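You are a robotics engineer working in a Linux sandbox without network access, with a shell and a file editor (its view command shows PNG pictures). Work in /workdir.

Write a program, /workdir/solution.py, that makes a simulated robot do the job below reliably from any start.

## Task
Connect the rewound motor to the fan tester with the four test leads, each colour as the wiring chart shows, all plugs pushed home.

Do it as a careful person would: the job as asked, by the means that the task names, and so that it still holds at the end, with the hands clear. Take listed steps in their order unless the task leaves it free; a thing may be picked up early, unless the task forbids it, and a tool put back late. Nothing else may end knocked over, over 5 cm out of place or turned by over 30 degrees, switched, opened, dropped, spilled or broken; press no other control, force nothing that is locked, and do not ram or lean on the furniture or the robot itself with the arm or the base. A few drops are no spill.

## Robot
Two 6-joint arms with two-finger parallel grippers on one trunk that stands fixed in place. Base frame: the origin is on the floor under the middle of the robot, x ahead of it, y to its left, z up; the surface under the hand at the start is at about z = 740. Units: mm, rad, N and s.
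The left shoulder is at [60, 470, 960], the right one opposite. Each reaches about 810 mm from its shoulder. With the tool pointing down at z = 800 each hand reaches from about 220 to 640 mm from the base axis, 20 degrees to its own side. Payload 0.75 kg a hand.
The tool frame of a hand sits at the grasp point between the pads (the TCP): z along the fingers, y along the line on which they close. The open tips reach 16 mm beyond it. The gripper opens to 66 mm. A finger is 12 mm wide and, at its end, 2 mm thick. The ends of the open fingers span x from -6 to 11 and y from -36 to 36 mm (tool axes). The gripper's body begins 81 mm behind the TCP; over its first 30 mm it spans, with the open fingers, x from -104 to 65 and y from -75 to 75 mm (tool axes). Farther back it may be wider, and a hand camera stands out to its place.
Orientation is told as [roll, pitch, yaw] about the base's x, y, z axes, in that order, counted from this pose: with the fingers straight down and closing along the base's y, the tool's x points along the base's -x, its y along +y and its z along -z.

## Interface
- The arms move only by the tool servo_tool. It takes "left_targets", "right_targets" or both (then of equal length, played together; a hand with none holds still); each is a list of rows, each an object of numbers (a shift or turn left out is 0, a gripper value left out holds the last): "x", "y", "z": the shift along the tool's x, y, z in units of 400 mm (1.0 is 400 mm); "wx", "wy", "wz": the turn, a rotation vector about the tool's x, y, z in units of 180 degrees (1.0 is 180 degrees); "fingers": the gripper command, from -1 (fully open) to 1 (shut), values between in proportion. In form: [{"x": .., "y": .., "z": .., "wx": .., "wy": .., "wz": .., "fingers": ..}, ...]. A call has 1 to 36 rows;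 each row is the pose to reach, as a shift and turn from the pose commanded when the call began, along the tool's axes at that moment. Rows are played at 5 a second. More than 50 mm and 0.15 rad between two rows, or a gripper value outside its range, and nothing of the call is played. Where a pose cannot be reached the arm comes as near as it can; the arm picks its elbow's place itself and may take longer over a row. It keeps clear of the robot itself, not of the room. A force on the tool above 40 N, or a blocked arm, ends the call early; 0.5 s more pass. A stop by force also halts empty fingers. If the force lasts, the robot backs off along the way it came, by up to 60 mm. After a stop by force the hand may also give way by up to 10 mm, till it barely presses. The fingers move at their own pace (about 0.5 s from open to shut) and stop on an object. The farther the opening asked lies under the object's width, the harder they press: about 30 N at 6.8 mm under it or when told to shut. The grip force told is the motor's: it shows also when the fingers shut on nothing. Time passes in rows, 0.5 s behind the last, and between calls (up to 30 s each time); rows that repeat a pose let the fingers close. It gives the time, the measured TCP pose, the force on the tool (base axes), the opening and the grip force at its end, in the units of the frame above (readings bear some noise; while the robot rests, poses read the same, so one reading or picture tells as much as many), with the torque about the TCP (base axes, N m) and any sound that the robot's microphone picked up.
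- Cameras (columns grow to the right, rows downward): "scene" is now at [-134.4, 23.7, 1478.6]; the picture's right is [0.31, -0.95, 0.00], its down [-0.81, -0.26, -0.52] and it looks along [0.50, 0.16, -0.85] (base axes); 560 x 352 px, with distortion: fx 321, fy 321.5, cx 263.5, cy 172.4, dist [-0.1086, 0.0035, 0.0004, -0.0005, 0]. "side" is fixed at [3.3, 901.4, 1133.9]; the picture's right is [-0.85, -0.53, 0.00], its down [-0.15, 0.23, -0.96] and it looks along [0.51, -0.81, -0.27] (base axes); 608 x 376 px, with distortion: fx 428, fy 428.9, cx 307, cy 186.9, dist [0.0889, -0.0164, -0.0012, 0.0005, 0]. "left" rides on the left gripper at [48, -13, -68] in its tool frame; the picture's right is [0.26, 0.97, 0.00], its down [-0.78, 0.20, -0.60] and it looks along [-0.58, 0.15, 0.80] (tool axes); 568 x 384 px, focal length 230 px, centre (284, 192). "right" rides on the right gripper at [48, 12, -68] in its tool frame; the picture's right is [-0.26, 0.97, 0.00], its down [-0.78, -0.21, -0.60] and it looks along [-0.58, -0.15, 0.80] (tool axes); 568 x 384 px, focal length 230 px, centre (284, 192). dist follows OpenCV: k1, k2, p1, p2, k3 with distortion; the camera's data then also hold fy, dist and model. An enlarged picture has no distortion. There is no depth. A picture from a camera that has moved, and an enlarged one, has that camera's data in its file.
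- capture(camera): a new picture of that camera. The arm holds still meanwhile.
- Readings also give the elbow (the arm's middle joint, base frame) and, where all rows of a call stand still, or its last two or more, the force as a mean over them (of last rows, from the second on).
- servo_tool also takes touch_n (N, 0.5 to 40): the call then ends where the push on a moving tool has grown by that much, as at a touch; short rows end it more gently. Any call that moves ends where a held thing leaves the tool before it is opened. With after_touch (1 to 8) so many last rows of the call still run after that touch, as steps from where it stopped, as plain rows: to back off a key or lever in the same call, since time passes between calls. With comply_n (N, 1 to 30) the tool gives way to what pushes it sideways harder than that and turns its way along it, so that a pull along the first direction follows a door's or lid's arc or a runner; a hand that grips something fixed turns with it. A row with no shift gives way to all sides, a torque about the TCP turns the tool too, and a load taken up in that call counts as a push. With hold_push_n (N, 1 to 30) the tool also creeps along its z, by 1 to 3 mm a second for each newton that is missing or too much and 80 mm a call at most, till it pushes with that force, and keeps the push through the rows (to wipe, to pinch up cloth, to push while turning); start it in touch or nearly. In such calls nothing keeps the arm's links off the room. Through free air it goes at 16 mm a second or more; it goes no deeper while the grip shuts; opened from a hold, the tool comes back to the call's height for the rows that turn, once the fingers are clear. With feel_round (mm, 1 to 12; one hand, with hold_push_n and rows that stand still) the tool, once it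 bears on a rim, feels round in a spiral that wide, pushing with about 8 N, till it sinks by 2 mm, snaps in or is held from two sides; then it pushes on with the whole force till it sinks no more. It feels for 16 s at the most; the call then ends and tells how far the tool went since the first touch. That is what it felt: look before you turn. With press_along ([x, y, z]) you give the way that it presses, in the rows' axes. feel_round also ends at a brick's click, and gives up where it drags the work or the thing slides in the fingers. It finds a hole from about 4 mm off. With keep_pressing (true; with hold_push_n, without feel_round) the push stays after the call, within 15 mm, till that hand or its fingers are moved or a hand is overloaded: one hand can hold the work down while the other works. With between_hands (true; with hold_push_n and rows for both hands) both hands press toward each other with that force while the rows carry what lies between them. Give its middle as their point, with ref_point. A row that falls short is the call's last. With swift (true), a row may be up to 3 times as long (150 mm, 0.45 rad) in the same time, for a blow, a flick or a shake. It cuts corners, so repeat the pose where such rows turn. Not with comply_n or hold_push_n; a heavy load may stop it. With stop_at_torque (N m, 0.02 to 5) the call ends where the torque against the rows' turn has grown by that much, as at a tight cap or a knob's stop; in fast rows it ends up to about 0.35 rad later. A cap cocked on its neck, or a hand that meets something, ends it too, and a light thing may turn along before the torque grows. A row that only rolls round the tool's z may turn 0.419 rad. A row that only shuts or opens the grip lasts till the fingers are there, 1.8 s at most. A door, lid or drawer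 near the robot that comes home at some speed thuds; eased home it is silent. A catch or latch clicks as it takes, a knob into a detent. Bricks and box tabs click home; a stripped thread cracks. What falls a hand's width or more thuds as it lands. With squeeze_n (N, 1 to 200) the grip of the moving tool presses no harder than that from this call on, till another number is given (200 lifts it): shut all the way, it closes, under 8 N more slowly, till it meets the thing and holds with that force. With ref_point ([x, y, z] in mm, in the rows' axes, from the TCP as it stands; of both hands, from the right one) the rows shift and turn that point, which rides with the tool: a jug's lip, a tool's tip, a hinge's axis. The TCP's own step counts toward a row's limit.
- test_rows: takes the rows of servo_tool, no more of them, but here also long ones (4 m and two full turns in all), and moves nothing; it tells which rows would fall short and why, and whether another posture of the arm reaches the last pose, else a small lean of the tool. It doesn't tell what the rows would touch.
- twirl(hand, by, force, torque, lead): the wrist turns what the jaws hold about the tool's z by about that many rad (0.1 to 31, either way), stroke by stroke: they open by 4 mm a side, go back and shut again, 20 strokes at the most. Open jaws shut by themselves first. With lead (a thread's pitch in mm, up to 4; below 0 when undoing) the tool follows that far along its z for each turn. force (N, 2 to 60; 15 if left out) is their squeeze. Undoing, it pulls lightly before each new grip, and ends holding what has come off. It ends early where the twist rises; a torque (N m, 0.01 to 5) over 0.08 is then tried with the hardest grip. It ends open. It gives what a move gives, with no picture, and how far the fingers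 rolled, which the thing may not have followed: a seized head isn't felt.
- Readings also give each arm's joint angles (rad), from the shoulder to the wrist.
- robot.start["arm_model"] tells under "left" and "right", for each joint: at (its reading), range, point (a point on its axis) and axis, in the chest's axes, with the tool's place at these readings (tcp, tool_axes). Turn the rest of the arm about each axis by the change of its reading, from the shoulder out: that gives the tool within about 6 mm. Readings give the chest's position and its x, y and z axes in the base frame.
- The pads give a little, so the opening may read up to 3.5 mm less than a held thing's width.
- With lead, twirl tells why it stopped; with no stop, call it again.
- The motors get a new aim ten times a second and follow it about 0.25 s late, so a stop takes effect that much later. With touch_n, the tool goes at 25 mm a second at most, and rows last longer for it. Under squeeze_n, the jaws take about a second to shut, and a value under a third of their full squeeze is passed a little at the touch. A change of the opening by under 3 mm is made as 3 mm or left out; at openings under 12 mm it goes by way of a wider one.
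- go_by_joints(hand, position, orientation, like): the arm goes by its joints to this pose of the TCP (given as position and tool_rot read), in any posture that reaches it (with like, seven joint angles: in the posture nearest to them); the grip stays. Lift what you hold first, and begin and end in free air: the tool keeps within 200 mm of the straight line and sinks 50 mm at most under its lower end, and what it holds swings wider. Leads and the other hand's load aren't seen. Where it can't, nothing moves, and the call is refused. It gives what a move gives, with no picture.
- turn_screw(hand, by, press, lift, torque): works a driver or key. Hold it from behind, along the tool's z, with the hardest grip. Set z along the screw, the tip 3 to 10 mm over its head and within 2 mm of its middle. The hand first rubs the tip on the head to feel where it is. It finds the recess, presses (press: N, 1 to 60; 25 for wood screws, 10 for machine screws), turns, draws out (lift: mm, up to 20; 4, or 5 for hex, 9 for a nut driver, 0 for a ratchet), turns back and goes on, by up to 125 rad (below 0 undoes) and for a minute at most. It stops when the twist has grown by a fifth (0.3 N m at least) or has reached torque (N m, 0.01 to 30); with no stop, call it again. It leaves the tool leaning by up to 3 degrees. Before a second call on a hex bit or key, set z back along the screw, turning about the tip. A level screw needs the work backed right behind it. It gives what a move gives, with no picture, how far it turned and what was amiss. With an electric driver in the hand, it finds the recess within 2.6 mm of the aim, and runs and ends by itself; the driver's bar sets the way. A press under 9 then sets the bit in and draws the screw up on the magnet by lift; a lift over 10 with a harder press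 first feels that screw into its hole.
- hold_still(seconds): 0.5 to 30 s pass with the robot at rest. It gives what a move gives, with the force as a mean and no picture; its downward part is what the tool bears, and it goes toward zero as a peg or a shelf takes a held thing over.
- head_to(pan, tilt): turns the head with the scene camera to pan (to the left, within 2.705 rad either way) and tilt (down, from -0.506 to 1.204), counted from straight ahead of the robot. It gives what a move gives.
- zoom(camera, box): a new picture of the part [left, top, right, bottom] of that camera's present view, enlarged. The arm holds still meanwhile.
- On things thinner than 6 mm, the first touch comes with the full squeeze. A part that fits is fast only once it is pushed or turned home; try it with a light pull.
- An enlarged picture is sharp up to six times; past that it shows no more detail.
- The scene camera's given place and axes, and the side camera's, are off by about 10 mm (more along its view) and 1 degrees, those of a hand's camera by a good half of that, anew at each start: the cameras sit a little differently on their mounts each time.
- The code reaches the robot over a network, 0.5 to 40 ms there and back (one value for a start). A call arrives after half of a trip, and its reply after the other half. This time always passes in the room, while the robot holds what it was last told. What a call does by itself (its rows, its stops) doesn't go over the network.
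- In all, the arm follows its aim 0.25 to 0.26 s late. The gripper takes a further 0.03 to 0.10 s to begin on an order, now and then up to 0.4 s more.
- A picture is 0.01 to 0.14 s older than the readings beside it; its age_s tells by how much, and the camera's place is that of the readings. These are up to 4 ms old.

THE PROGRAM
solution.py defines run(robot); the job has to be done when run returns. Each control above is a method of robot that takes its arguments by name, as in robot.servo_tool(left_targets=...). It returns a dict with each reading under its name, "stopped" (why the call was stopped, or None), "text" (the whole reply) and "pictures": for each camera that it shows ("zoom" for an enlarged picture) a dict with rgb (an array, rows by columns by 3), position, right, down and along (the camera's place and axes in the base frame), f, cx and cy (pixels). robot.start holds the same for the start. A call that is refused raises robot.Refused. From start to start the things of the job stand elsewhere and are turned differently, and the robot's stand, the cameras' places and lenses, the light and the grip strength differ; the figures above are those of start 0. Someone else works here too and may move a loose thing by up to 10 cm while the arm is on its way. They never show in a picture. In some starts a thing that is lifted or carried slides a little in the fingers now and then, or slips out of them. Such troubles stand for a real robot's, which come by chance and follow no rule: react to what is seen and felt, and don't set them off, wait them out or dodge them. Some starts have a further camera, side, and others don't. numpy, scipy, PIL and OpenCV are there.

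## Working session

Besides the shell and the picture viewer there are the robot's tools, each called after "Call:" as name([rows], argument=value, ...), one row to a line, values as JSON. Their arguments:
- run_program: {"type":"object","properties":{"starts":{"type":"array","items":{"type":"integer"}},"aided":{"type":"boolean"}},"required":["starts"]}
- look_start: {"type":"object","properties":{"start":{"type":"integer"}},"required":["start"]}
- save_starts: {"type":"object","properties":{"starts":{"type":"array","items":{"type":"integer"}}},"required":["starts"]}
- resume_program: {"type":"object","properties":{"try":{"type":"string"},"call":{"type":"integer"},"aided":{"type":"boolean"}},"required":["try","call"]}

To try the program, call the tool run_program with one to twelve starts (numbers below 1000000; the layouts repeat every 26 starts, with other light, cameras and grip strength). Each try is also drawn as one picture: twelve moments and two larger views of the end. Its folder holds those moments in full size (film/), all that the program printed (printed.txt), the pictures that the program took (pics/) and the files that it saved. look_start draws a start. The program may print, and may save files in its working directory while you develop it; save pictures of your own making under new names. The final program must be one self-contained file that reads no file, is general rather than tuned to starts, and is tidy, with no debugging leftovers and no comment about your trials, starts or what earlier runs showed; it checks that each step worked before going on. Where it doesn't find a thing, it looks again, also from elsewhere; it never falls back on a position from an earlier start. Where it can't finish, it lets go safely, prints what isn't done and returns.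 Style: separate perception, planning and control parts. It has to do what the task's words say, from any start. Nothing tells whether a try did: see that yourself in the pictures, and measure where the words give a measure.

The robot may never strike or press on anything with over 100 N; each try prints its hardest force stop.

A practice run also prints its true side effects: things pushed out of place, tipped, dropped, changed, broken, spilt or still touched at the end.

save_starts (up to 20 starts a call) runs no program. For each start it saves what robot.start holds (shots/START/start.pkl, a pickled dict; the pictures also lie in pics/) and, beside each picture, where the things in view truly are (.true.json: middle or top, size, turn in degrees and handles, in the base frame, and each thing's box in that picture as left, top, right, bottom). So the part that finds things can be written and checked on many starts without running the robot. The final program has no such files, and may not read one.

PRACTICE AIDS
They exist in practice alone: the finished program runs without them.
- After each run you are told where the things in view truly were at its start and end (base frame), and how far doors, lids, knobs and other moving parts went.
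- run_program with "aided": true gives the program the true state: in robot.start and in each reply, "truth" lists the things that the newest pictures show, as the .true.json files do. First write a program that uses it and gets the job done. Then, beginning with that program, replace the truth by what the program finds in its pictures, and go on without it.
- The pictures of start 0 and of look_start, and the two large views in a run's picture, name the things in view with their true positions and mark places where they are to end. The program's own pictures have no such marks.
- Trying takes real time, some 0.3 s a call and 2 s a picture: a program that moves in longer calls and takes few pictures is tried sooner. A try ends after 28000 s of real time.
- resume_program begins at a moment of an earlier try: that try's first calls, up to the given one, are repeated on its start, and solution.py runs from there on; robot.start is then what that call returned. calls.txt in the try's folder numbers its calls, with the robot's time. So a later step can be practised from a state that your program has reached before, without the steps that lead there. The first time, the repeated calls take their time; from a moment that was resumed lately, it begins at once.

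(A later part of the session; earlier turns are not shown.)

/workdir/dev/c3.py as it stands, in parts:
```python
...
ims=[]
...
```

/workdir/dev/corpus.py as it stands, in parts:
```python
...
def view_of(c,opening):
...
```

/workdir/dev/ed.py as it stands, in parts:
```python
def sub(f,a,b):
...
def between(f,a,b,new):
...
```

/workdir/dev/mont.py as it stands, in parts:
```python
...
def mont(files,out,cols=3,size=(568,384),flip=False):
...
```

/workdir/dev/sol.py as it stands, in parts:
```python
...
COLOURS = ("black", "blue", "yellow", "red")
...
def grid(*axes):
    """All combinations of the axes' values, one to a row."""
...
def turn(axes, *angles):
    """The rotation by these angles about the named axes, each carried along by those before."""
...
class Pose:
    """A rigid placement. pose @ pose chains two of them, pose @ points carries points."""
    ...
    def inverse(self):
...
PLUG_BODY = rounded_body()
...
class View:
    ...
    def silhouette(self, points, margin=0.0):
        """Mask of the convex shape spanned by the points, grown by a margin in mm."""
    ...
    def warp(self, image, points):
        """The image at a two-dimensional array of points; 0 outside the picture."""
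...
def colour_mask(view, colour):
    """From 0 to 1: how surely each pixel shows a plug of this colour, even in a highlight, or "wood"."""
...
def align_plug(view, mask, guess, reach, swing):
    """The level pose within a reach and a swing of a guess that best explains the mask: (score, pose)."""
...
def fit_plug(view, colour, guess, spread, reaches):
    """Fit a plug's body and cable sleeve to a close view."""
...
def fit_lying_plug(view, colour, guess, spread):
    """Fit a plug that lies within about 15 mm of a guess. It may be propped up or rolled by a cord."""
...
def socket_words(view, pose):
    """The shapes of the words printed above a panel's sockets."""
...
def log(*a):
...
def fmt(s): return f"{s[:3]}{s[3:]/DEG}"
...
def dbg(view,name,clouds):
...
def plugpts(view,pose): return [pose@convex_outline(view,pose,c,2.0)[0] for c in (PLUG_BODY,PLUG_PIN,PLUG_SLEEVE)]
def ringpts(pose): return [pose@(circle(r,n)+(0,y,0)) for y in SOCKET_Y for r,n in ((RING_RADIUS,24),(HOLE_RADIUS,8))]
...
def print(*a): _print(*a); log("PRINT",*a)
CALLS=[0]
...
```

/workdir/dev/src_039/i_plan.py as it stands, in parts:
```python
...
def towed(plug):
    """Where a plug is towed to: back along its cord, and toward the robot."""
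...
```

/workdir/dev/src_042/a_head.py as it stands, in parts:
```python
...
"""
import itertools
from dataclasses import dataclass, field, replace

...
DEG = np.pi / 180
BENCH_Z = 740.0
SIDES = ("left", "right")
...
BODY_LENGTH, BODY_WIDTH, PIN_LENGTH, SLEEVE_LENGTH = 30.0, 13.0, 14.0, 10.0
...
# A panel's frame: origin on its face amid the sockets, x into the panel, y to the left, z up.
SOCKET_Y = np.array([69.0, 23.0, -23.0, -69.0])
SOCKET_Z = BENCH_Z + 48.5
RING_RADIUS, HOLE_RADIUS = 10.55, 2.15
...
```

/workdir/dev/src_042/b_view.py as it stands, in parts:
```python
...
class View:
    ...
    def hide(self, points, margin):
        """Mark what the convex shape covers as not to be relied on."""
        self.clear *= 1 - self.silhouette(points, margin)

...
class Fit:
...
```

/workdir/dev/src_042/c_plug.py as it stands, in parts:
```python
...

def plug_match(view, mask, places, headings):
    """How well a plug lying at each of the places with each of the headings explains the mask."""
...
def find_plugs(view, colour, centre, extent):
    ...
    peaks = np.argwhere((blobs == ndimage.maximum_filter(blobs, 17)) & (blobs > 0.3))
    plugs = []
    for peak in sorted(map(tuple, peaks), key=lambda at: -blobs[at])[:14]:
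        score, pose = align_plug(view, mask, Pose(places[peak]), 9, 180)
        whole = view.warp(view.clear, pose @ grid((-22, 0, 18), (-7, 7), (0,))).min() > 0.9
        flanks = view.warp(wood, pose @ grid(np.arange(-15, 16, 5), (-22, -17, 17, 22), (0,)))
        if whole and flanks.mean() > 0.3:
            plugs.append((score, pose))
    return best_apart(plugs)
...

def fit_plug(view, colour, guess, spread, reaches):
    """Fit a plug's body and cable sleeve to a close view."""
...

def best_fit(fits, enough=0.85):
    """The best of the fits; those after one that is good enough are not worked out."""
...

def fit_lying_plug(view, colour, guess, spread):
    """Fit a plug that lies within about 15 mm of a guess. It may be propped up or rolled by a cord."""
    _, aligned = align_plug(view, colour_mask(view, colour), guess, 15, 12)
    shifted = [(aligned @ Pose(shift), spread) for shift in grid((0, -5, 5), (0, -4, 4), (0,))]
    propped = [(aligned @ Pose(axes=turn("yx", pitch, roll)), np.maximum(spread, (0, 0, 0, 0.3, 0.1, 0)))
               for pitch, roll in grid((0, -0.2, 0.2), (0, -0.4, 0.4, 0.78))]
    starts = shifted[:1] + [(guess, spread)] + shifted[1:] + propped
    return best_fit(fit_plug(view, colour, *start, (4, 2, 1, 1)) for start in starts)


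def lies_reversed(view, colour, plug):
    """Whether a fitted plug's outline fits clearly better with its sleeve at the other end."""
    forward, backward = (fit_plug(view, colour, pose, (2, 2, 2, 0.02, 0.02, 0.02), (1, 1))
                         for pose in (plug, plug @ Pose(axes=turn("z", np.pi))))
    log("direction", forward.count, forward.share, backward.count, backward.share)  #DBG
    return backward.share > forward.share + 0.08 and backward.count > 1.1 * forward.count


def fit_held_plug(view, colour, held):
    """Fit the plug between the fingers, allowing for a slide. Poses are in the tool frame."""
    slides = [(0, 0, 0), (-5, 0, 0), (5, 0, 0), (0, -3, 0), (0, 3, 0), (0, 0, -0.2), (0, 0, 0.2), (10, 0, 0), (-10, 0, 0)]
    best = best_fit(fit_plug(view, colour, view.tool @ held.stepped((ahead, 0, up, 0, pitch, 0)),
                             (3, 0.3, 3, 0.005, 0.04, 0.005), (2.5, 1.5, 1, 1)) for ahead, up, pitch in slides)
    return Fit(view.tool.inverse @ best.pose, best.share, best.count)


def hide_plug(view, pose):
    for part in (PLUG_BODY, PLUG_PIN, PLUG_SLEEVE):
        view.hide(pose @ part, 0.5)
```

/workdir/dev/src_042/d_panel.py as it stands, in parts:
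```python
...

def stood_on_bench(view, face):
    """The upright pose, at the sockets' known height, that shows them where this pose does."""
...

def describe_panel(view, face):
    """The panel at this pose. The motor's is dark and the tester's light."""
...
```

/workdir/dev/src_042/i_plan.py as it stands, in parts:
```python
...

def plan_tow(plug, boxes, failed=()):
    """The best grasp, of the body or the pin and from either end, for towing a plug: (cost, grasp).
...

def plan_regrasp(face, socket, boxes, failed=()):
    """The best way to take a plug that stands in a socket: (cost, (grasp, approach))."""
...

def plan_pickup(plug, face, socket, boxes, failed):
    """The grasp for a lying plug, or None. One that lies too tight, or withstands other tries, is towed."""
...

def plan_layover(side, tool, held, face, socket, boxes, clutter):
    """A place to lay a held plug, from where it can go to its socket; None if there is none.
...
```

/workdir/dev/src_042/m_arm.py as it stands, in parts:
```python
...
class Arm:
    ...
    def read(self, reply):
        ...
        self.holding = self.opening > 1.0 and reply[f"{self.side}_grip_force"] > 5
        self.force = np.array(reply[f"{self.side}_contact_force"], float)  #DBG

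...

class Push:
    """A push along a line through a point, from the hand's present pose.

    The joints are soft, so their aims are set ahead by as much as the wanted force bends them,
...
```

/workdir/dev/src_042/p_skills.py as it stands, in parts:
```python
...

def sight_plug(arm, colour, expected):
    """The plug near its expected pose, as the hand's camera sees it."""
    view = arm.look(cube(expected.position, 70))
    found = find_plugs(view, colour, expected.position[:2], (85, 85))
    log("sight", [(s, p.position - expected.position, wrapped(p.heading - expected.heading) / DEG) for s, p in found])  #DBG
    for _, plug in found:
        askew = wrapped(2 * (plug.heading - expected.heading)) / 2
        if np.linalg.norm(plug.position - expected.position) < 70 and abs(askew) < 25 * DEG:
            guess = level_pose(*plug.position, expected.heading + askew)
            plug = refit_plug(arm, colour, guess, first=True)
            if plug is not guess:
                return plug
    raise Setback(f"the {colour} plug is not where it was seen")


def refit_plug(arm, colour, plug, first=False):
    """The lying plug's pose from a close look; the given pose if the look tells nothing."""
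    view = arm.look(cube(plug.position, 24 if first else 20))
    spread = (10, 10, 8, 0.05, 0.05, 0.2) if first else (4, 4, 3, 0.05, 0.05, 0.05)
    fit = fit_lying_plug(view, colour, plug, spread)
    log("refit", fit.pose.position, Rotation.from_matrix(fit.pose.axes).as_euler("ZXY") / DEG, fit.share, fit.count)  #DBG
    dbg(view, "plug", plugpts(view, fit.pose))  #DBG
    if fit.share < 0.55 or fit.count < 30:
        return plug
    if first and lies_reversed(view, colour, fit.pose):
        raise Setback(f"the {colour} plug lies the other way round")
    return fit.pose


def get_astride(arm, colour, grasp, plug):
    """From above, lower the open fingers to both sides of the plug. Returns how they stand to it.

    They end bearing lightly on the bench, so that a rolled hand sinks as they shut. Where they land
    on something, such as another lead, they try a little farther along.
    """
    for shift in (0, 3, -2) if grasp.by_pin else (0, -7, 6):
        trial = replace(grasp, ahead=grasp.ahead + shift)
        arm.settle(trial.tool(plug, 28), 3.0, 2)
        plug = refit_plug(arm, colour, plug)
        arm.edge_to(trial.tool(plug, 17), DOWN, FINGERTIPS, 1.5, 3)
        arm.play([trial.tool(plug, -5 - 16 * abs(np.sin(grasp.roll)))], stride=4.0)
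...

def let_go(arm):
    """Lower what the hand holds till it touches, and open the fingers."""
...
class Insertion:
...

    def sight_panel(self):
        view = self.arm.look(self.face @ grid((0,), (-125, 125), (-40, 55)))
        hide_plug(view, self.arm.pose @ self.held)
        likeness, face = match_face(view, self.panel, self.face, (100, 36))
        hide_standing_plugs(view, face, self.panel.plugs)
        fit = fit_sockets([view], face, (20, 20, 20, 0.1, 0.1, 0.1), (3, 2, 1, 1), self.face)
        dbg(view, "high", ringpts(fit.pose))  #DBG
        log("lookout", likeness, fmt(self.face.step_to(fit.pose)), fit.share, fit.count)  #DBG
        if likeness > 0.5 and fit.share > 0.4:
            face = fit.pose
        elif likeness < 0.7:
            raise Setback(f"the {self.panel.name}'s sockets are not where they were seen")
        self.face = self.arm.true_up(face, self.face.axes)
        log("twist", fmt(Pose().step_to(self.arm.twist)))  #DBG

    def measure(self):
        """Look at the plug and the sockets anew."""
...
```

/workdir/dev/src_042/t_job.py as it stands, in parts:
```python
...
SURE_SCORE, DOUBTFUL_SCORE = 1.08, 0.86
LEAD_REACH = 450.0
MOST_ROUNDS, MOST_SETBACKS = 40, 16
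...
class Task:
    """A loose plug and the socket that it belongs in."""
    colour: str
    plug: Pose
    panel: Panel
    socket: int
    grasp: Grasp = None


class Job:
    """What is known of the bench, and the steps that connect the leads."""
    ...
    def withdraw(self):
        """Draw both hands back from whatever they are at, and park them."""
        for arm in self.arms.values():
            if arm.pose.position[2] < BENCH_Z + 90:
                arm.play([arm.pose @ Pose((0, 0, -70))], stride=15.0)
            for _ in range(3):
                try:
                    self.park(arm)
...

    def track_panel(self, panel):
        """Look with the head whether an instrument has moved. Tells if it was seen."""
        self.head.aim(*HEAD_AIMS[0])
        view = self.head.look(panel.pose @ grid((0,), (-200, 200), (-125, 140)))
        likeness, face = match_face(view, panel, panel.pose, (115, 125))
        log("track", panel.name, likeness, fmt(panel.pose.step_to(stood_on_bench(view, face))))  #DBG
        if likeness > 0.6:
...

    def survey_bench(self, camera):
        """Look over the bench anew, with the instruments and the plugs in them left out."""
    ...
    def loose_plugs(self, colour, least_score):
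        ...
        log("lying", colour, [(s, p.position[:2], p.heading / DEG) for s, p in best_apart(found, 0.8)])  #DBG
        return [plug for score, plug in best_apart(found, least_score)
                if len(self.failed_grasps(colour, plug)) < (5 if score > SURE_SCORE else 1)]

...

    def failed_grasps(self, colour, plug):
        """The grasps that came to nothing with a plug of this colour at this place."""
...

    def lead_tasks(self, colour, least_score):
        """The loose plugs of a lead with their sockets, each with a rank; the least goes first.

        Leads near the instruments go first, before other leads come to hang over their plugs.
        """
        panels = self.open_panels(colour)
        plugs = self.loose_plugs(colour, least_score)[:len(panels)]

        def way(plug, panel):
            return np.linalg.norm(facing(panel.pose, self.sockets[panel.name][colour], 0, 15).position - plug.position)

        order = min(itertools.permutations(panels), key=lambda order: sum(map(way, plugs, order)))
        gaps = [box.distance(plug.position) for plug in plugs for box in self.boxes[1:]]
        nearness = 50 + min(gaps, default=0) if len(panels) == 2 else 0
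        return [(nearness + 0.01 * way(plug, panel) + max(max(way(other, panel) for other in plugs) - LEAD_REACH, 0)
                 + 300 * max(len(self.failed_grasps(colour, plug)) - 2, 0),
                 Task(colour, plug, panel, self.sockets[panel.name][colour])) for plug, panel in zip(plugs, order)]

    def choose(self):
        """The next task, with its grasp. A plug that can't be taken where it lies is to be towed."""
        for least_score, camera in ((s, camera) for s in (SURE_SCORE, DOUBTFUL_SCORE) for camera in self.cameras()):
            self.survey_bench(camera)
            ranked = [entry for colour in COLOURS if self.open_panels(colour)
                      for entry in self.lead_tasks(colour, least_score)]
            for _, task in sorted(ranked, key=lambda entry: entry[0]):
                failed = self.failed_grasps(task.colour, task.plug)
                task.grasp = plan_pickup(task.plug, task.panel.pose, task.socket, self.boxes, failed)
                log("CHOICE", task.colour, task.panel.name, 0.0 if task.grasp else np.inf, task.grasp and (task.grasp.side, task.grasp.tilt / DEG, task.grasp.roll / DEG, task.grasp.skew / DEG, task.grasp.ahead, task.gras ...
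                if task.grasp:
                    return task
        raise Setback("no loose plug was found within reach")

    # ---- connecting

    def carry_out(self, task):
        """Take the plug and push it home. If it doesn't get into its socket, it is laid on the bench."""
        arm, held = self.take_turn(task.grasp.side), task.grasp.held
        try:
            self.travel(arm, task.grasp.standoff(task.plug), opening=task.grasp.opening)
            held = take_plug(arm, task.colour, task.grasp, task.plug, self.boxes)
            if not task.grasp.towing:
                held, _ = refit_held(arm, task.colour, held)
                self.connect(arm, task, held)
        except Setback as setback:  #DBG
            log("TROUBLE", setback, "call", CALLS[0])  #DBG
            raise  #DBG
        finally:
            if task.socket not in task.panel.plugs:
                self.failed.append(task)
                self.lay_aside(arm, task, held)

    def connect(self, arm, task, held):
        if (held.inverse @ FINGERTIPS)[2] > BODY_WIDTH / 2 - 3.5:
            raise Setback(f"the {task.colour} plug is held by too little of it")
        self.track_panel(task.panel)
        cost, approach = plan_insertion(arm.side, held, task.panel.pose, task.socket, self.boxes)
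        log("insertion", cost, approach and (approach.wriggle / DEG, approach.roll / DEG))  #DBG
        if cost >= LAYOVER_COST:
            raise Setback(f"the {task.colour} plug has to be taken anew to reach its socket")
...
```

View /workdir/dev/v/m.png

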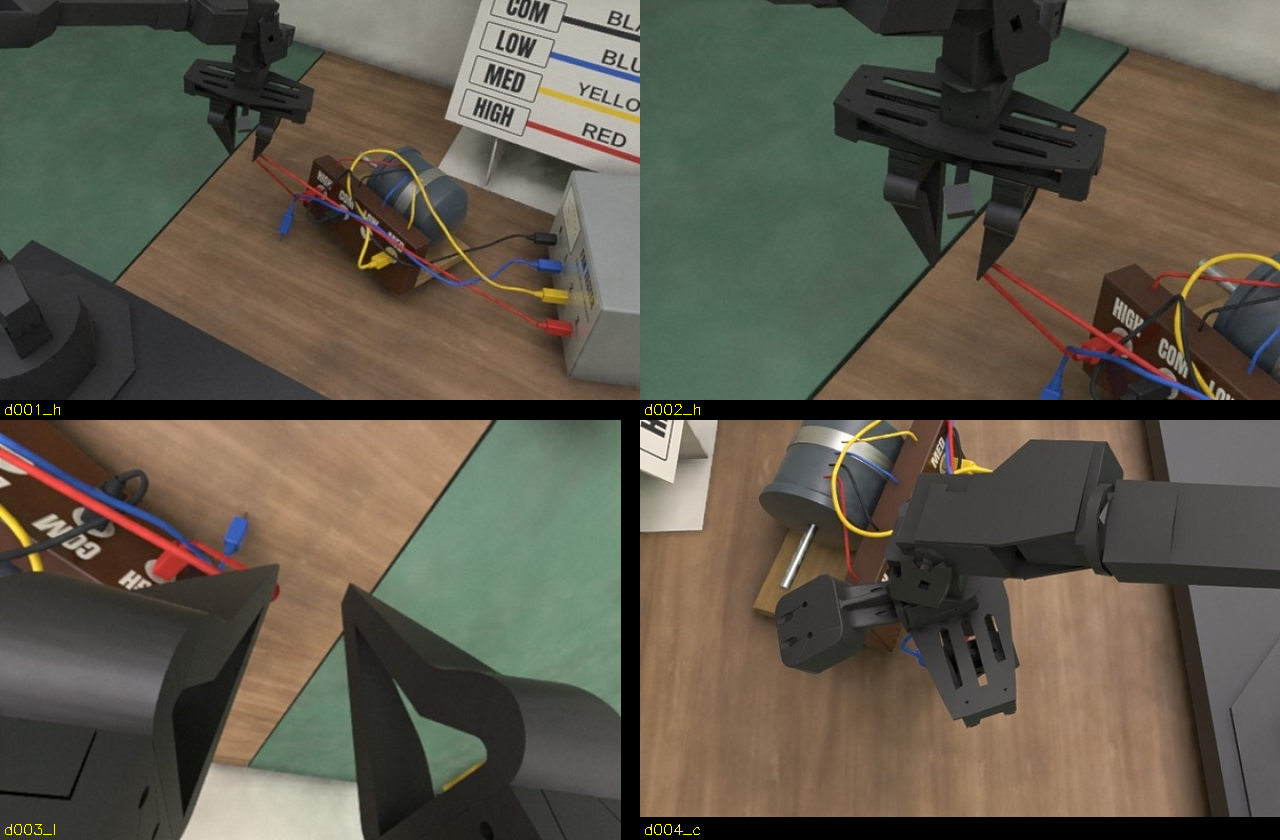

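```bash
cd /workdir/dev; cat > t21.py <<'E'
from t19 import *
import collections
R=collections.defaultdict(list); ims=[]; off=[]
for c in C:
    if c['nth']!=1: continue
    colour=c['choice'].split()[1]; v=view_of(c,opening(c)); p,sh=old(c)
    if sh<0.5: continue
    m=colour_mask(v,colour)
    _,al=align_plug(v,m,p.level,21,12); g=Pose(al.position,turn('z',al.heading-p.heading)@p.axes)
    f=fit_lying_plug(v,colour,g,(4,4,3,.05,.05,.05)); p=f.pose
    near=np.sign((p.inverse@v.camera.position)[0])
    ax=p.level; ax=Pose(p.position,turn('zy',p.heading,-np.arcsin(p.axes[2,0])))
    pts=ax@grid(near*np.array((23,24.)),np.arange(-6,6.1,.5),(0,))
    body=v.warp(v.silhouette(p@PLUG_BODY,0.3),pts).mean()
    width=v.warp(m,pts).mean()*12.5
    fw,bw=(fit_plug(v,colour,q,(2,2,2,.02,.02,.02),(1,1)) for q in (p,p@Pose(axes=turn('z',np.pi))))
    ratio=bw.count*bw.share/max(fw.count*fw.share,1)
    other=np.max([colour_mask(v,o) for o in COLOURS if o!=colour],0)
    top=v.warp(other,ax@grid(np.arange(-15,16),np.arange(-4,5,2),(7.5,))).reshape(31,5).mean(1)
    pin=v.warp(other,ax@grid(np.arange(16,34),(-6,-4,4,6),(4,))).reshape(18,4).mean(1)
    R[colour,near].append((width,ratio,body,top.max(),pin.max()))
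    if (near<0)!=(width>4.7) or ratio>1.03 or top.max()>0.3 or pin.max()>0.3:
        ims.append(draw(v,p,'w%.1f r%.2f t%.1f p%.1f n%d'%(width,ratio,top.max(),pin.max(),near)))
np.set_printoptions(precision=2)
for k in sorted(R): a=np.array(R[k]); print(k,len(a),*np.percentile(a,(0,50,100),axis=0).T)
mont(ims,'v/m.png',6,(320,216))
E
python3 t21.py
```

```text
('black', np.float64(-1.0)) 36 [0.  6.5 8.2] [0.76 0.86 1.09] [0. 0. 0.] [0.  0.  0.2] [0.  0.  0.5]
('black', np.float64(1.0)) 5 [0.   0.07 0.33] [0.82 0.84 0.96] [0. 0. 0.] [0. 0. 0.] [0. 0. 0.]
('blue', np.float64(-1.0)) 41 [0.   6.36 6.85] [0.74 0.83 1.34] [0. 0. 0.] [0.01 0.26 0.82] [0.01 0.2  0.63]
('blue', np.float64(1.0)) 3 [0. 0. 0.] [0.71 0.76 0.79] [0. 0. 0.] [0.08 0.2  0.23] [0.13 0.26 0.5 ]
('red', np.float64(-1.0)) 26 [6.27 6.5  9.66] [0.68 0.82 1.04] [0. 0. 0.] [0.   0.02 0.22] [0.   0.   0.01]
('yellow', np.float64(-1.0)) 28 [0.   6.94 8.48] [0.71 0.84 1.02] [0. 0. 0.] [0.   0.01 0.19] [0.   0.   0.25]
```

View /workdir/dev/v/m.png

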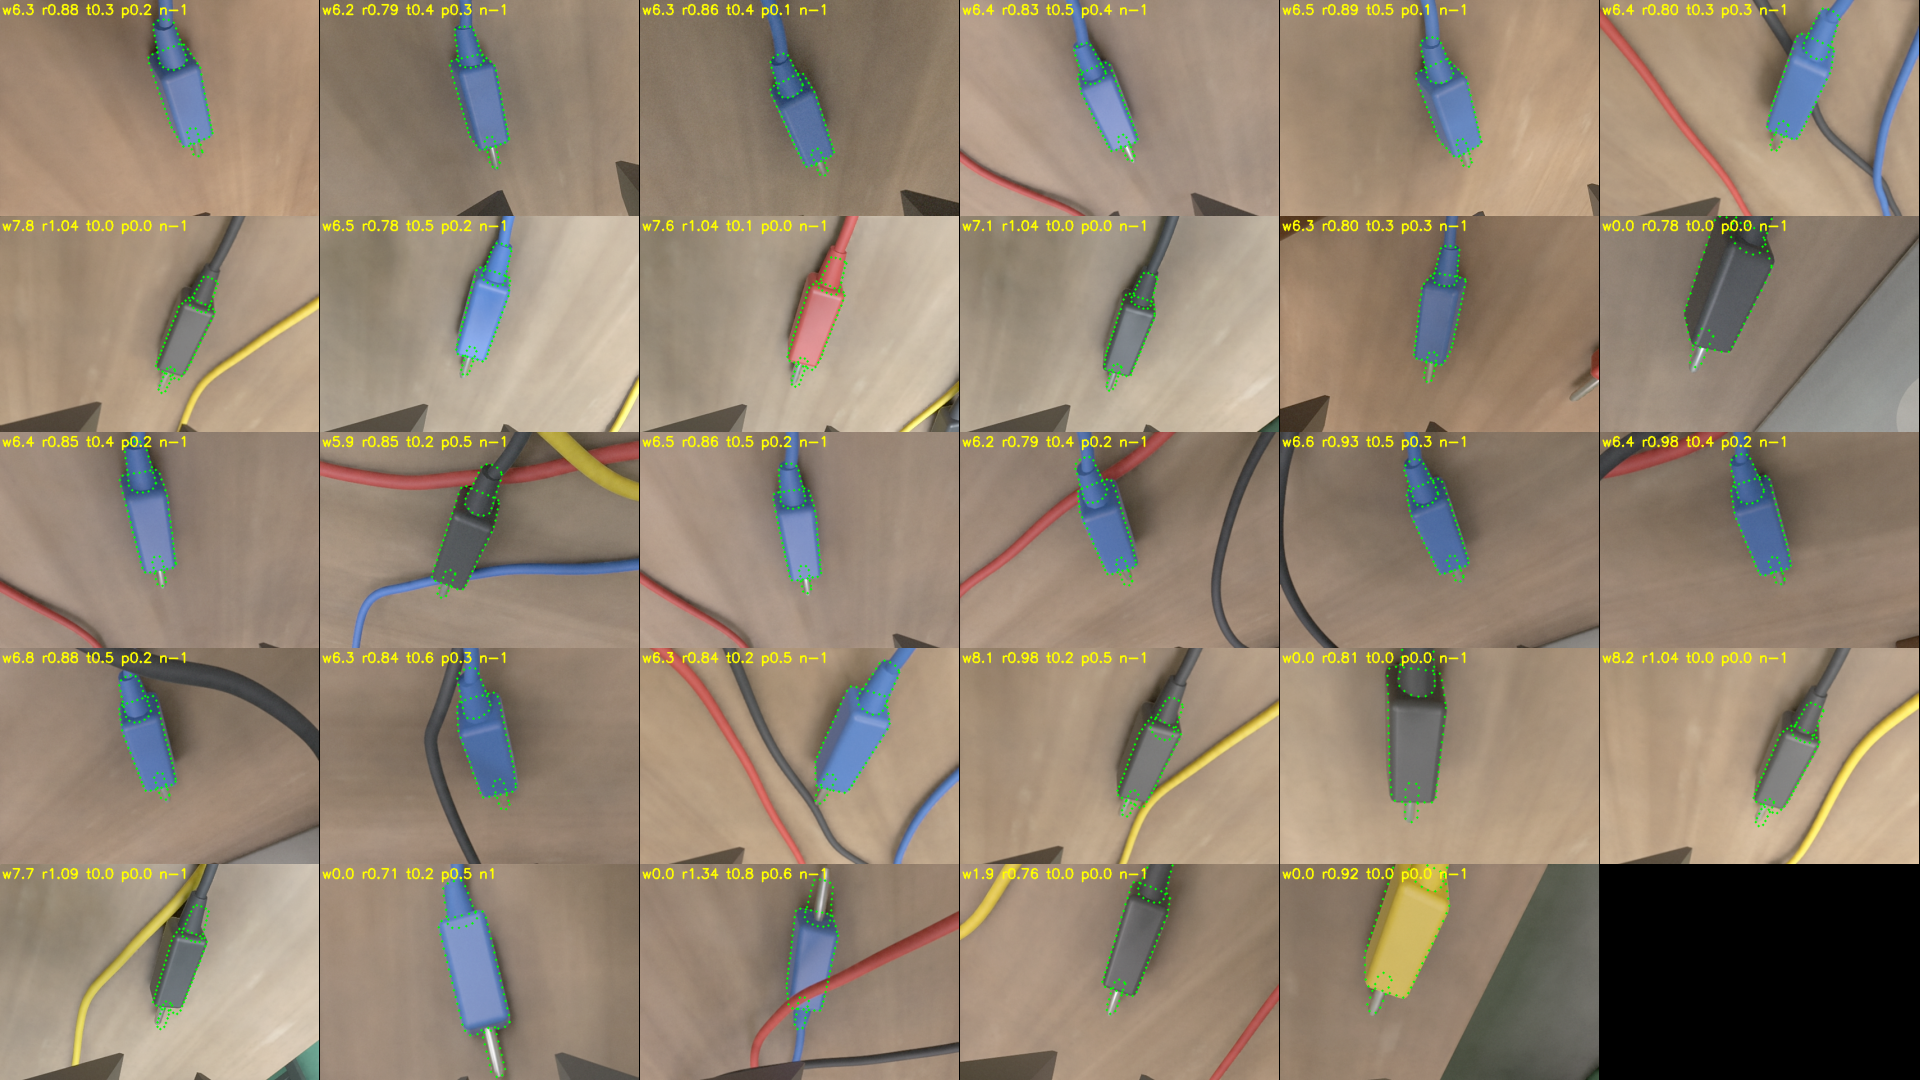

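```bash
cd /workdir/dev; cat > p2.py <<'E'
from ed import *
sub('src/a_head.py','import itertools\n','import copy\nimport itertools\n')
sub('src/a_head.py','SOCKET_Y = np.array([69.0, 23.0, -23.0, -69.0])\n','SOCKET_PITCH = 46.0\nSOCKET_Y = SOCKET_PITCH * np.array([1.5, 0.5, -0.5, -1.5])\n')
sub('src/b_view.py','self.clear *= 1 - self.silhouette(points, margin)','self.clear = self.clear * (1 - self.silhouette(points, margin))')

# ---- plugs
between('src/c_plug.py','def fit_plug(','def best_fit','''def plug_contrast(view, colour):
    """An image in which a plug of this colour is lighter than what lies about it."""
    return blurred(view.rgb @ np.float32(CONTRAST[colour]), 0.8)


def fit_plug(view, image, guess, spread, reaches, flanks=True):
    """Fit a plug's body and cable sleeve to a close view, with or without the lower edges of its flanks."""
    near_end = np.sign((guess.inverse @ view.camera.position)[0])

    def outline(pose):
        edges = []
        for part, others in ((PLUG_BODY, (PLUG_PIN, PLUG_SLEEVE, PLUG_CORD)), (PLUG_SLEEVE, (PLUG_BODY, PLUG_CORD))):
            points, normals = convex_outline(view, pose, part, 0.5)
            covered = sum(view.silhouette(pose @ other, 0.5) for other in others)
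            free = sample(covered, view.project(pose @ points)) < 0.1
            if part is PLUG_BODY and not flanks:
                free &= (points[:, 2] > BODY_WIDTH / 2 - 2.5) | (points[:, 0] * near_end > BODY_LENGTH / 2 - 1.4)
            edges.append(Edges(view, image, points[free], normals[free], 12.0))
        return edges

    return fit_outline(outline, guess, spread, reaches)


''')
between('src/c_plug.py','def fit_lying_plug(','def hide_plug','''def fit_lying_plug(view, colour, guess, spread):
    """Fit a plug that lies within about 15 mm of a guess. It may be propped up or rolled by a cord.

    A black plug differs from its shadow by hue alone, and its flanks mirror the bench.
    """
    image = plug_contrast(view, colour)
    if colour == "black":
        image = image / 2 + np.log(blurred(view.rgb, 0.9) + 6) @ np.float32((-150, 0, 150))
    _, aligned = align_plug(view, colour_mask(view, colour), guess, 15, 12)
    nearer = unit(view.camera.position - aligned.position)
    shifted = [(aligned.shifted(step * nearer) @ Pose(shift), spread)
               for step in (0, 8) for shift in grid((0, -5, 5), (0, -4, 4), (0,))]
    propped = [(aligned @ Pose(axes=turn("yx", pitch, roll)), np.maximum(spread, (0, 0, 0, 0.3, 0.1, 0)))
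               for pitch, roll in grid((0, -0.2, 0.2), (0, -0.4, 0.4, 0.78))]
    starts = [(guess, spread)] + shifted + propped
    return best_fit(fit_plug(view, image, *start, (4, 2, 1, 1), colour != "black") for start in starts)


def unrolled(plug):
    """A plug's pose without its roll about the pin."""
    return Pose(plug.position, turn("zy", plug.heading, -np.arcsin(plug.axes[2, 0])))


def lies_reversed(view, colour, plug):
    """Whether the nearer end of a fitted plug shows the pin in place of the sleeve, or the other way round."""
    end = np.sign((plug.inverse @ view.camera.position)[0])
    across = unrolled(plug) @ grid((23 * end, 24 * end), np.arange(-6, 6.1, 0.5), (0,))
    width = 12.5 * view.warp(colour_mask(view, colour), across).mean()
    unhidden = view.warp(view.clear * (1 - other_leads(view, colour)), across[:, None]).mean()
    log("direction", end, width, unhidden)  #DBG
    return width > 5 if end > 0 else width < 2 and unhidden > 0.7


def lies_under_cord(view, colour, plug):
    """Whether another lead lies across a fitted plug's body."""
    top = unrolled(plug) @ grid(np.arange(-13, 14), np.arange(-3, 4), (BODY_WIDTH / 2,))
    cover = view.warp(other_leads(view, colour), top).sum()
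    log("cover", cover)  #DBG
    return cover > 12


def fit_held_plug(view, colour, held):
    """Fit the plug between the fingers, allowing for a slide. Poses are in the tool frame."""
    image = plug_contrast(view, colour)
    slides = [(0, 0, 0), (-5, 0, 0), (5, 0, 0), (0, -3, 0), (0, 3, 0), (0, 0, -0.2), (0, 0, 0.2), (10, 0, 0), (-10, 0, 0)]
    best = best_fit(fit_plug(view, image, view.tool @ held.stepped((ahead, 0, up, 0, pitch, 0)),
                             (3, 0.3, 3, 0.005, 0.04, 0.005), (2.5, 1.5, 1, 1)) for ahead, up, pitch in slides)
    return Fit(view.tool.inverse @ best.pose, best.share, best.count)


''')
sub('src/c_plug.py','def plug_match(','''def other_leads(view, colour):
    """From 0 to 1: how surely each pixel shows a lead of another colour than this."""
    others = np.max([colour_mask(view, other) for other in COLOURS if other != colour], 0)
    return others * (1 - colour_mask(view, colour))


def plug_match(''')

# ---- panels
sub('src/d_panel.py','def stood_on_bench(','''def row_slip(view, panel, face):
    """How far aside of this pose, by whole sockets, a panel's words are read; None if none is read."""
    ranked = sorted(((socket_words(view, face @ Pose((0, slip, 0))) * panel.words).sum(1).max(), slip)
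                    for slip in SOCKET_PITCH * np.arange(-2, 3))
    (second, _), (best, slip) = ranked[-2:]
    log("words", best, second, slip)  #DBG
    return slip if best > max(0.92, second + 0.06) else None


def locate_sockets(view, panel, guess):
    """A panel near a guess in a hand's view: (pose, likeness of its print, whether its words bear that out)."""
    likeness, face = match_face(view, panel, guess, (100, 36))
    for _ in range(2):
        bare = copy.copy(view)
        hide_standing_plugs(bare, face, panel.plugs)
        fit = fit_sockets([bare], face, (20, 20, 20, 0.1, 0.1, 0.1), (3, 2, 1, 1), guess)
        dbg(view, "high", ringpts(fit.pose))  #DBG
        log("lookout", likeness, fmt(guess.step_to(fit.pose)), fit.share, fit.count)  #DBG
        face = fit.pose if fit.share > 0.4 else face
        slip = row_slip(view, panel, face)
        if not slip:
            break
        face = face @ Pose((0, slip, 0))
    return face, likeness, slip == 0


def stood_on_bench(''')
sub('src/d_panel.py','def describe_panel(','''def follow_panel(view, panel):
    """A panel's pose in a view from afar. It is the old one unless the words show it elsewhere."""
    for swing in (0, 15, -15, 28, -28):
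        likeness, face = match_face(view, panel, panel.pose @ Pose(axes=turn("z", swing * DEG)), (115, 125))
        face = stood_on_bench(view, face)
        moved = panel.pose.step_to(face)
        log("track", panel.name, swing, likeness, fmt(moved))  #DBG
        if likeness > 0.45 and np.linalg.norm(moved[:3]) < 4 and abs(moved[5]) < 2 * DEG:
            break
        if likeness > 0.55:
            bare = copy.copy(view)
            hide_standing_plugs(bare, face, panel.plugs)
            face = fit_upright(bare, face)
            slip = row_slip(view, panel, face)
            if slip is not None:
                return face @ Pose((0, slip, 0))
    return panel.pose


def describe_panel(''')

# ---- planning
between('src/i_plan.py','def plan_tow(','def plan_regrasp','''def plan_tow(plug, boxes, failed=(), covered=False):
    """The best grasp, of the body or the pin and from either end, for towing a plug: (cost, grasp).

    Fingers at the pin lean away from the body. They alone can take a plug that lies under a cord.
    """
    ways = [] if covered else [(0, tilt, skew) for tilt in (15, 35, 0) for skew in (0, 180)]
    ways += [(PIN_HANDLE, 15, 180), (PIN_HANDLE, -15, 0), (PIN_HANDLE, 30, 180), (PIN_HANDLE, -30, 0)]
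    options = []
    for (ahead, tilt, skew), side in itertools.product(ways, SIDES):
        plain = Grasp(side, tilt * DEG, 0.0, skew * DEG, ahead, towing=True)
        cost = 2 * plain.by_pin + sum(2 * (g.ahead == ahead) + 3 * ((g.side, g.tilt) == (side, plain.tilt)) for g in failed)
        if cost < cheapest(options)[0]:
            grasp_cost, grasp = plan_grasp(plain, plug, boxes)
            options.append((cost + grasp_cost, grasp))
    return cheapest(options)


''')
between('src/i_plan.py','def plan_pickup(','def plan_layover','''def plan_pickup(plug, face, socket, boxes, failed, covered=False):
    """The grasp for a lying plug, or None.

    A plug that lies too tight or under a cord, or that withstands other tries, is towed.
    """
    cost, grasp = plan_connection(plug, face, socket, boxes, failed)
    excess = cost - min(plan_regrasp(face, socket, boxes)[0], LAYOVER_COST)
    if len(failed) in ((0, 1, 3) if covered else (2, 4)):
        excess = np.inf
    if excess > TOW_COST:
        tow_cost, tow = plan_tow(plug, boxes, failed, covered)
        if tow_cost + TOW_COST < excess:
            return tow
    return grasp if cost < np.inf else None


''')

# ---- arm and skills
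sub('src/m_arm.py','''        self.force = np.array(reply[f"{self.side}_contact_force"], float)  #DBG''','''        self.force = np.array(reply[f"{self.side}_contact_force"], float)''')
sub('src/m_arm.py','''

class Push:''','''
    def land(self, goal, heights):
        """Come down through these heights over a pose, till the fingers bear lightly on something."""
        free = self.force[2]
        for height in heights:
            stopped = self.play([goal.shifted((0, 0, height))], stride=4.0, touch_n=15)
            log("  land", height, self.pose.position - goal.position, self.force[2] - free, bool(stopped))  #DBG
            if stopped or self.force[2] - free > 6:
                break


class Push:''')
between('src/p_skills.py','def sight_plug(','def let_go','''def sight_plug(arm, colour, expected):
    """The plug near its expected pose as the hand's camera sees it, and whether a cord lies over it."""
    view = arm.look(cube(expected.position, 70))
    found = find_plugs(view, colour, expected.position[:2], (85, 85))
    log("sight", [(s, p.position - expected.position, wrapped(p.heading - expected.heading) / DEG) for s, p in found])  #DBG
    for _, plug in found:
        askew = wrapped(2 * (plug.heading - expected.heading)) / 2
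        if np.linalg.norm(plug.position - expected.position) < 70 and abs(askew) < 25 * DEG:
            guess = level_pose(*plug.position, expected.heading + askew)
            plug, view = refit_plug(arm, colour, guess, rough=True)
            if plug is not guess:
                if lies_reversed(view, colour, plug):
                    plug = plug @ Pose(axes=turn("z", np.pi))
                return plug, lies_under_cord(view, colour, plug)
    raise Setback(f"the {colour} plug is not where it was seen")


def refit_plug(arm, colour, plug, rough=False):
    """The lying plug's pose from a close look, and that view. The pose stays if the look tells nothing."""
    view = arm.look(cube(plug.position, 32 if rough else 22))
    spread = (10, 10, 8, 0.05, 0.05, 0.2) if rough else (4, 4, 3, 0.05, 0.05, 0.05)
    fit = fit_lying_plug(view, colour, plug, spread)
    log("refit", fit.pose.position, Rotation.from_matrix(fit.pose.axes).as_euler("ZXY") / DEG, fit.share, fit.count)  #DBG
    dbg(view, "plug", plugpts(view, fit.pose))  #DBG
    return (fit.pose if fit.share > 0.55 and fit.count > 30 else plug), view


def get_astride(arm, colour, grasp, plug):
    """From above, lower the open fingers to the bench at both sides of the plug.

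    Where they land on something, such as another lead, they try a little farther along. Returns
    about the pose that the plug will have in the tool frame.
    """
    for shift, highest in ((0, 4), (3, 4), (-2, 4)) if grasp.by_pin else ((0, 4), (-7, 5), (6, 6.5)):
        trial = replace(grasp, ahead=grasp.ahead + shift)
        arm.settle(trial.tool(plug, 28), 3.0, 2)
        plug, _ = refit_plug(arm, colour, plug)
        arm.edge_to(trial.tool(plug, 17), DOWN, FINGERTIPS, 1.5, 3)
        arm.land(trial.tool(plug), np.arange(4.5, -5, -1.5))
        plug, _ = refit_plug(arm, colour, plug)
        along, aside, above = (arm.pose @ FINGERTIPS - trial.tool(plug) @ FINGERTIPS) @ plug.level.axes
        log("astride", along, aside, above, arm.force)  #DBG
        if abs(along) < (3.5 if grasp.by_pin else 6) and abs(aside) < 6 and above < highest:
            return trial.held @ Pose((-along, 0, -above))
        arm.go(arm.pose.shifted((0, 0, 36)), stride=10.0)
    raise Setback(f"the fingers did not get astride the {colour} plug")


def take_plug(arm, colour, grasp, plug, boxes):
    """From the grasp's standoff, pick the sighted plug up. Returns about its pose in the tool frame."""
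    arm.settle(grasp.tool(plug, 55), 4.0, 2)
    plug, view = refit_plug(arm, colour, plug, rough=True)
    if lies_reversed(view, colour, plug):
        raise Setback(f"the {colour} plug lies the other way round")
    if abs(plug_roll(plug)) > 15 * DEG and not grasp.by_pin:
        cost, suited = plan_grasp(grasp.squared, plug, boxes)
        log("ROLLED", plug_roll(plug) / DEG, cost, suited and suited.roll / DEG)  #DBG
        if cost < np.inf:
            grasp = suited
            arm.go(grasp.tool(plug, 55), opening=grasp.opening)
            plug, _ = refit_plug(arm, colour, plug, rough=True)
    held = get_astride(arm, colour, grasp, plug)
    arm.grip(0.0, squeeze_n=10)
    log("soft width", arm.opening, arm.force)  #DBG
    arm.grip(0.0, squeeze_n=200)
    log("width", arm.opening, arm.force)  #DBG
    if not arm.holding or arm.opening > BODY_WIDTH + 6:
        arm.grip(grasp.opening)
        raise Setback(f"the fingers did not close on the {colour} plug alone")
    arm.go(*plan_lift(grasp, arm.pose, plug, boxes), stride=12.0)
    return held


''')
sub('src/i_plan.py','def plan_layover(','''def plan_lift(grasp, tool, plug, boxes):
    """Tool poses that lift a plug. If there is room, its free end is first drawn out from under any cord."""
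    drawn = plug.level.axes[:, 0] * (45 if grasp.by_pin else -28)
    for shifts in ([(0, 0, 8), drawn + (0, 0, 10), drawn + (0, 0, 77)], [(0, 0, 32), drawn / 2 + (0, 0, 77)]):
        path = [tool.shifted(shift) for shift in shifts]
        if risk(grasp.side, path[1:], boxes, doubt=11.0) < np.inf:
            return path
    return [tool.shifted((0, 0, 77))]


def plan_layover(''')
between('src/p_skills.py','    def sight_panel(self):','    def measure(self):','''    def sight_panel(self):
        """Find the row of sockets, looking again from higher up while its words are hidden."""
        for shift in ((0, 0, 35), (0, -45 if self.arm.side == "left" else 45, 0), None):
            view = self.arm.look(self.face @ grid((0,), (-125, 125), (-40, 55)))
            hide_plug(view, self.arm.pose @ self.held)
            face, likeness, read = locate_sockets(view, self.panel, self.face)
            if read or (not shift and likeness > 0.8):
                self.face = self.arm.true_up(face, self.face.axes)
                log("twist", fmt(Pose().step_to(self.arm.twist)))  #DBG
                return
            if shift:
                self.arm.go(self.arm.pose.shifted(self.face.axes @ shift), stride=15.0)
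        raise Setback(f"the {self.panel.name}'s sockets are not where they were seen")

''')

# ---- job
sub('src/t_job.py','''            if arm.pose.position[2] < BENCH_Z + 90:
                arm.play([arm.pose @ Pose((0, 0, -70))], stride=15.0)
''','''            if arm.pose.position[2] < BENCH_Z + 90:
                back = arm.pose @ Pose((0, 0, -70))
                arm.play([back, back.shifted((0, 0, max(OVER_CORDS - back.position[2], 0)))], stride=15.0)
''')
sub('src/t_job.py','LEAD_REACH = 450.0','LEAD_REACH, OVER_CORDS = 450.0, BENCH_Z + 135')
sub('src/t_job.py','"""Draw both hands back from whatever they are at, and park them."""','"""Draw both hands back from whatever they are at and up out of the cords, and park them."""')
between('src/t_job.py','    def track_panel(','    def survey_bench','''    def track_panel(self, panel):
        """Look with the head whether an instrument has moved."""
        self.head.aim(*HEAD_AIMS[0])
        panel.pose = follow_panel(self.head.look(panel.pose @ grid((0,), (-200, 200), (-125, 140))), panel)

''')
between('src/t_job.py','    def lead_tasks(','    def choose','''    def lead_tasks(self, colour, least_score):
        """The loose plugs of a lead with their sockets, each with a rank; the least goes first.

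        Plugs near the instruments go first, before other leads come to hang over them.
        """
        panels = self.open_panels(colour)
        plugs = self.loose_plugs(colour, least_score)[:len(panels)]

        def way(plug, panel):
            return np.linalg.norm(facing(panel.pose, self.sockets[panel.name][colour], 0, 15).position - plug.position)

        def rank(plug, panel):
            dragged = max(max(way(other, panel) for other in plugs) - LEAD_REACH, 0)
            return (min(box.distance(plug.position) for box in self.boxes[1:]) + dragged
                    + 300 * max(len(self.failed_grasps(colour, plug)) - 2, 0))

        order = min(itertools.permutations(panels), key=lambda order: sum(map(way, plugs, order)))
        return [(rank(plug, panel), Task(colour, plug, panel, self.sockets[panel.name][colour]))
                for plug, panel in zip(plugs, order)]

    def plan(self, task):
        """Give the task a grasp. Tells if there is one."""
        failed = self.failed_grasps(task.colour, task.plug)
        grasp = plan_pickup(task.plug, task.panel.pose, task.socket, self.boxes, failed, task.covered)
        log("CHOICE", task.colour, task.panel.name, 0.0 if grasp else np.inf, grasp and (grasp.side, grasp.tilt / DEG, grasp.roll / DEG, grasp.skew / DEG, grasp.ahead, grasp.towing), "call", CALLS[0])  #DBG
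        task.grasp = grasp or task.grasp
        return grasp is not None

''')
between('src/t_job.py','    def choose(','    def connect(','''    def choose(self):
        """The next task, with its grasp."""
        for least_score, camera in ((s, camera) for s in (SURE_SCORE, DOUBTFUL_SCORE) for camera in self.cameras()):
            self.survey_bench(camera)
            ranked = [entry for colour in COLOURS if self.open_panels(colour)
                      for entry in self.lead_tasks(colour, least_score)]
            for _, task in sorted(ranked, key=lambda entry: entry[0]):
                if self.plan(task):
                    return task
        raise Setback("no loose plug was found within reach")

    # ---- connecting

    def reach_for(self, task):
        """Bring a hand over the plug; returns the plug's pose as that hand sees it.

        The grasp is planned anew where the plug proves to lie the other way round or under a cord.
        """
        for _ in range(3):
            arm = self.take_turn(task.grasp.side)
            self.travel(arm, task.grasp.standoff(task.plug), opening=task.grasp.opening)
            seen, covered = sight_plug(arm, task.colour, task.plug)
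            task.sighted = True
            if seen.axes[:, 0] @ task.plug.axes[:, 0] > 0 and (task.covered or not covered):
                return seen
            task.plug, task.covered = level_pose(*task.plug.position, seen.heading), task.covered or covered
            if not self.plan(task):
                break
        raise Setback(f"the {task.colour} plug can't be taken as it lies")

    def carry_out(self, task):
        """Take the plug and push it home. If it doesn't get into its socket, it is laid on the bench."""
        held = None
        try:
            seen = self.reach_for(task)
            arm = self.arms[task.grasp.side]
            held = take_plug(arm, task.colour, task.grasp, seen, self.boxes)
            if not task.grasp.towing:
                held, view = refit_held(arm, task.colour, held)
                if lies_under_cord(view, task.colour, arm.pose @ held):
                    let_go(arm)
                    raise Setback(f"another lead came along with the {task.colour} plug")
                self.connect(arm, task, held)
        except Setback as setback:  #DBG
            log("TROUBLE", setback, "call", CALLS[0])  #DBG
            raise  #DBG
        finally:
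            if task.socket not in task.panel.plugs:
                self.failed.append(task)
                self.lay_aside(self.arms[task.grasp.side], task, held or task.grasp.held)

''')
sub('src/t_job.py','''    """A loose plug and the socket that it belongs in."""''','''    """A loose plug and the socket that it belongs in.

    sighted tells that a hand's camera has found the plug, covered that it lay under a cord.
    """''')
sub('src/t_job.py','''    grasp: Grasp = None
''','''    grasp: Grasp = None
    sighted: bool = False
    covered: bool = False
''')
sub('src/t_job.py','''        return [plug for score, plug in best_apart(found, least_score)
                if len(self.failed_grasps(colour, plug)) < (5 if score > SURE_SCORE else 1)]''','''        plugs = []
        for score, plug in best_apart(found):
            failures = self.failures(colour, plug)
            sure = score > SURE_SCORE or any(task.sighted for task in failures)
            if len(failures) < (5 if sure else 1 if score > least_score else 0):
                plugs.append(plug)
        return plugs''')
between('src/t_job.py','    def failed_grasps(','    def lead_tasks','''    def failures(self, colour, plug):
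        """The tasks that came to nothing with a plug of this colour at this place."""
        return [task for task in self.failed
                if task.colour == colour and np.linalg.norm(task.plug.position - plug.position) < 20]

''')
sub('src/t_job.py','len(self.failed_grasps(colour, plug)) - 2','len(self.failures(colour, plug)) - 2')
sub('src/t_job.py','failed = self.failed_grasps(task.colour, task.plug)','failed = [failure.grasp for failure in self.failures(task.colour, task.plug)]')
E
python3 p2.py && ./build.sh && cat > t22.py <<'E'
from t19 import *
import collections
R=collections.defaultdict(list); ims=[]; L=[]
sol.log=lambda *a:L.append(a)
t0=time.time()
for c in C:
    if c['nth']>1: continue
    colour=c['choice'].split()[1]; v=view_of(c,opening(c)); p,sh=old(c)
    if sh<0.5: continue
    _,al=align_plug(v,colour_mask(v,colour),p.level,21,12); g=al
    f=fit_lying_plug(v,colour,g,(10,10,8,.05,.05,.2)); p=f.pose
    L.clear(); rev=lies_reversed(v,colour,p); cov=lies_under_cord(v,colour,p)
    R[colour].append((f.share*100,L[0][2],L[0][3]*100,L[1][1]))
    if rev or L[1][1]>4 or f.share<0.7: ims.append(draw(v,p,'s%.2f w%.1f u%.1f c%.0f %s'%(f.share,L[0][2],L[0][3],L[1][1],'REV'*int(rev))))
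for k in sorted(R): a=np.array(R[k]); print(k,len(a),*np.percentile(a,(0,10,50,90,100),axis=0).T)
mont(ims,'v/m.png',6,(320,216)); print(time.time()-t0)
E
python3 t22.py
```

```text
black 82 [ 73.1  87.5  95.9 100.  100. ] [0.  0.3 6.5 7.1 8.4] [  0.   82.3 100.  100.  100. ] [0. 0. 0. 0. 0.]
blue 88 [ 73.5  87.3 100.  100.  100. ] [0.  4.7 6.4 6.7 7.6] [ 39.5  91.7  95.5  98.5 100. ] [ 0.   0.   0.   0.4 44. ]
red 52 [ 74.3  87.4  99.1 100.  100. ] [6.3 6.4 6.5 6.9 7.8] [ 58.5 100.  100.  100.  100. ] [0. 0. 0. 0. 0.]
yellow 56 [ 70.1  85.4  98.8 100.  100. ] [0.  6.6 6.8 7.7 8.2] [  0. 100. 100. 100. 100.] [0. 0. 0. 0. 0.]
47.48804521560669
```

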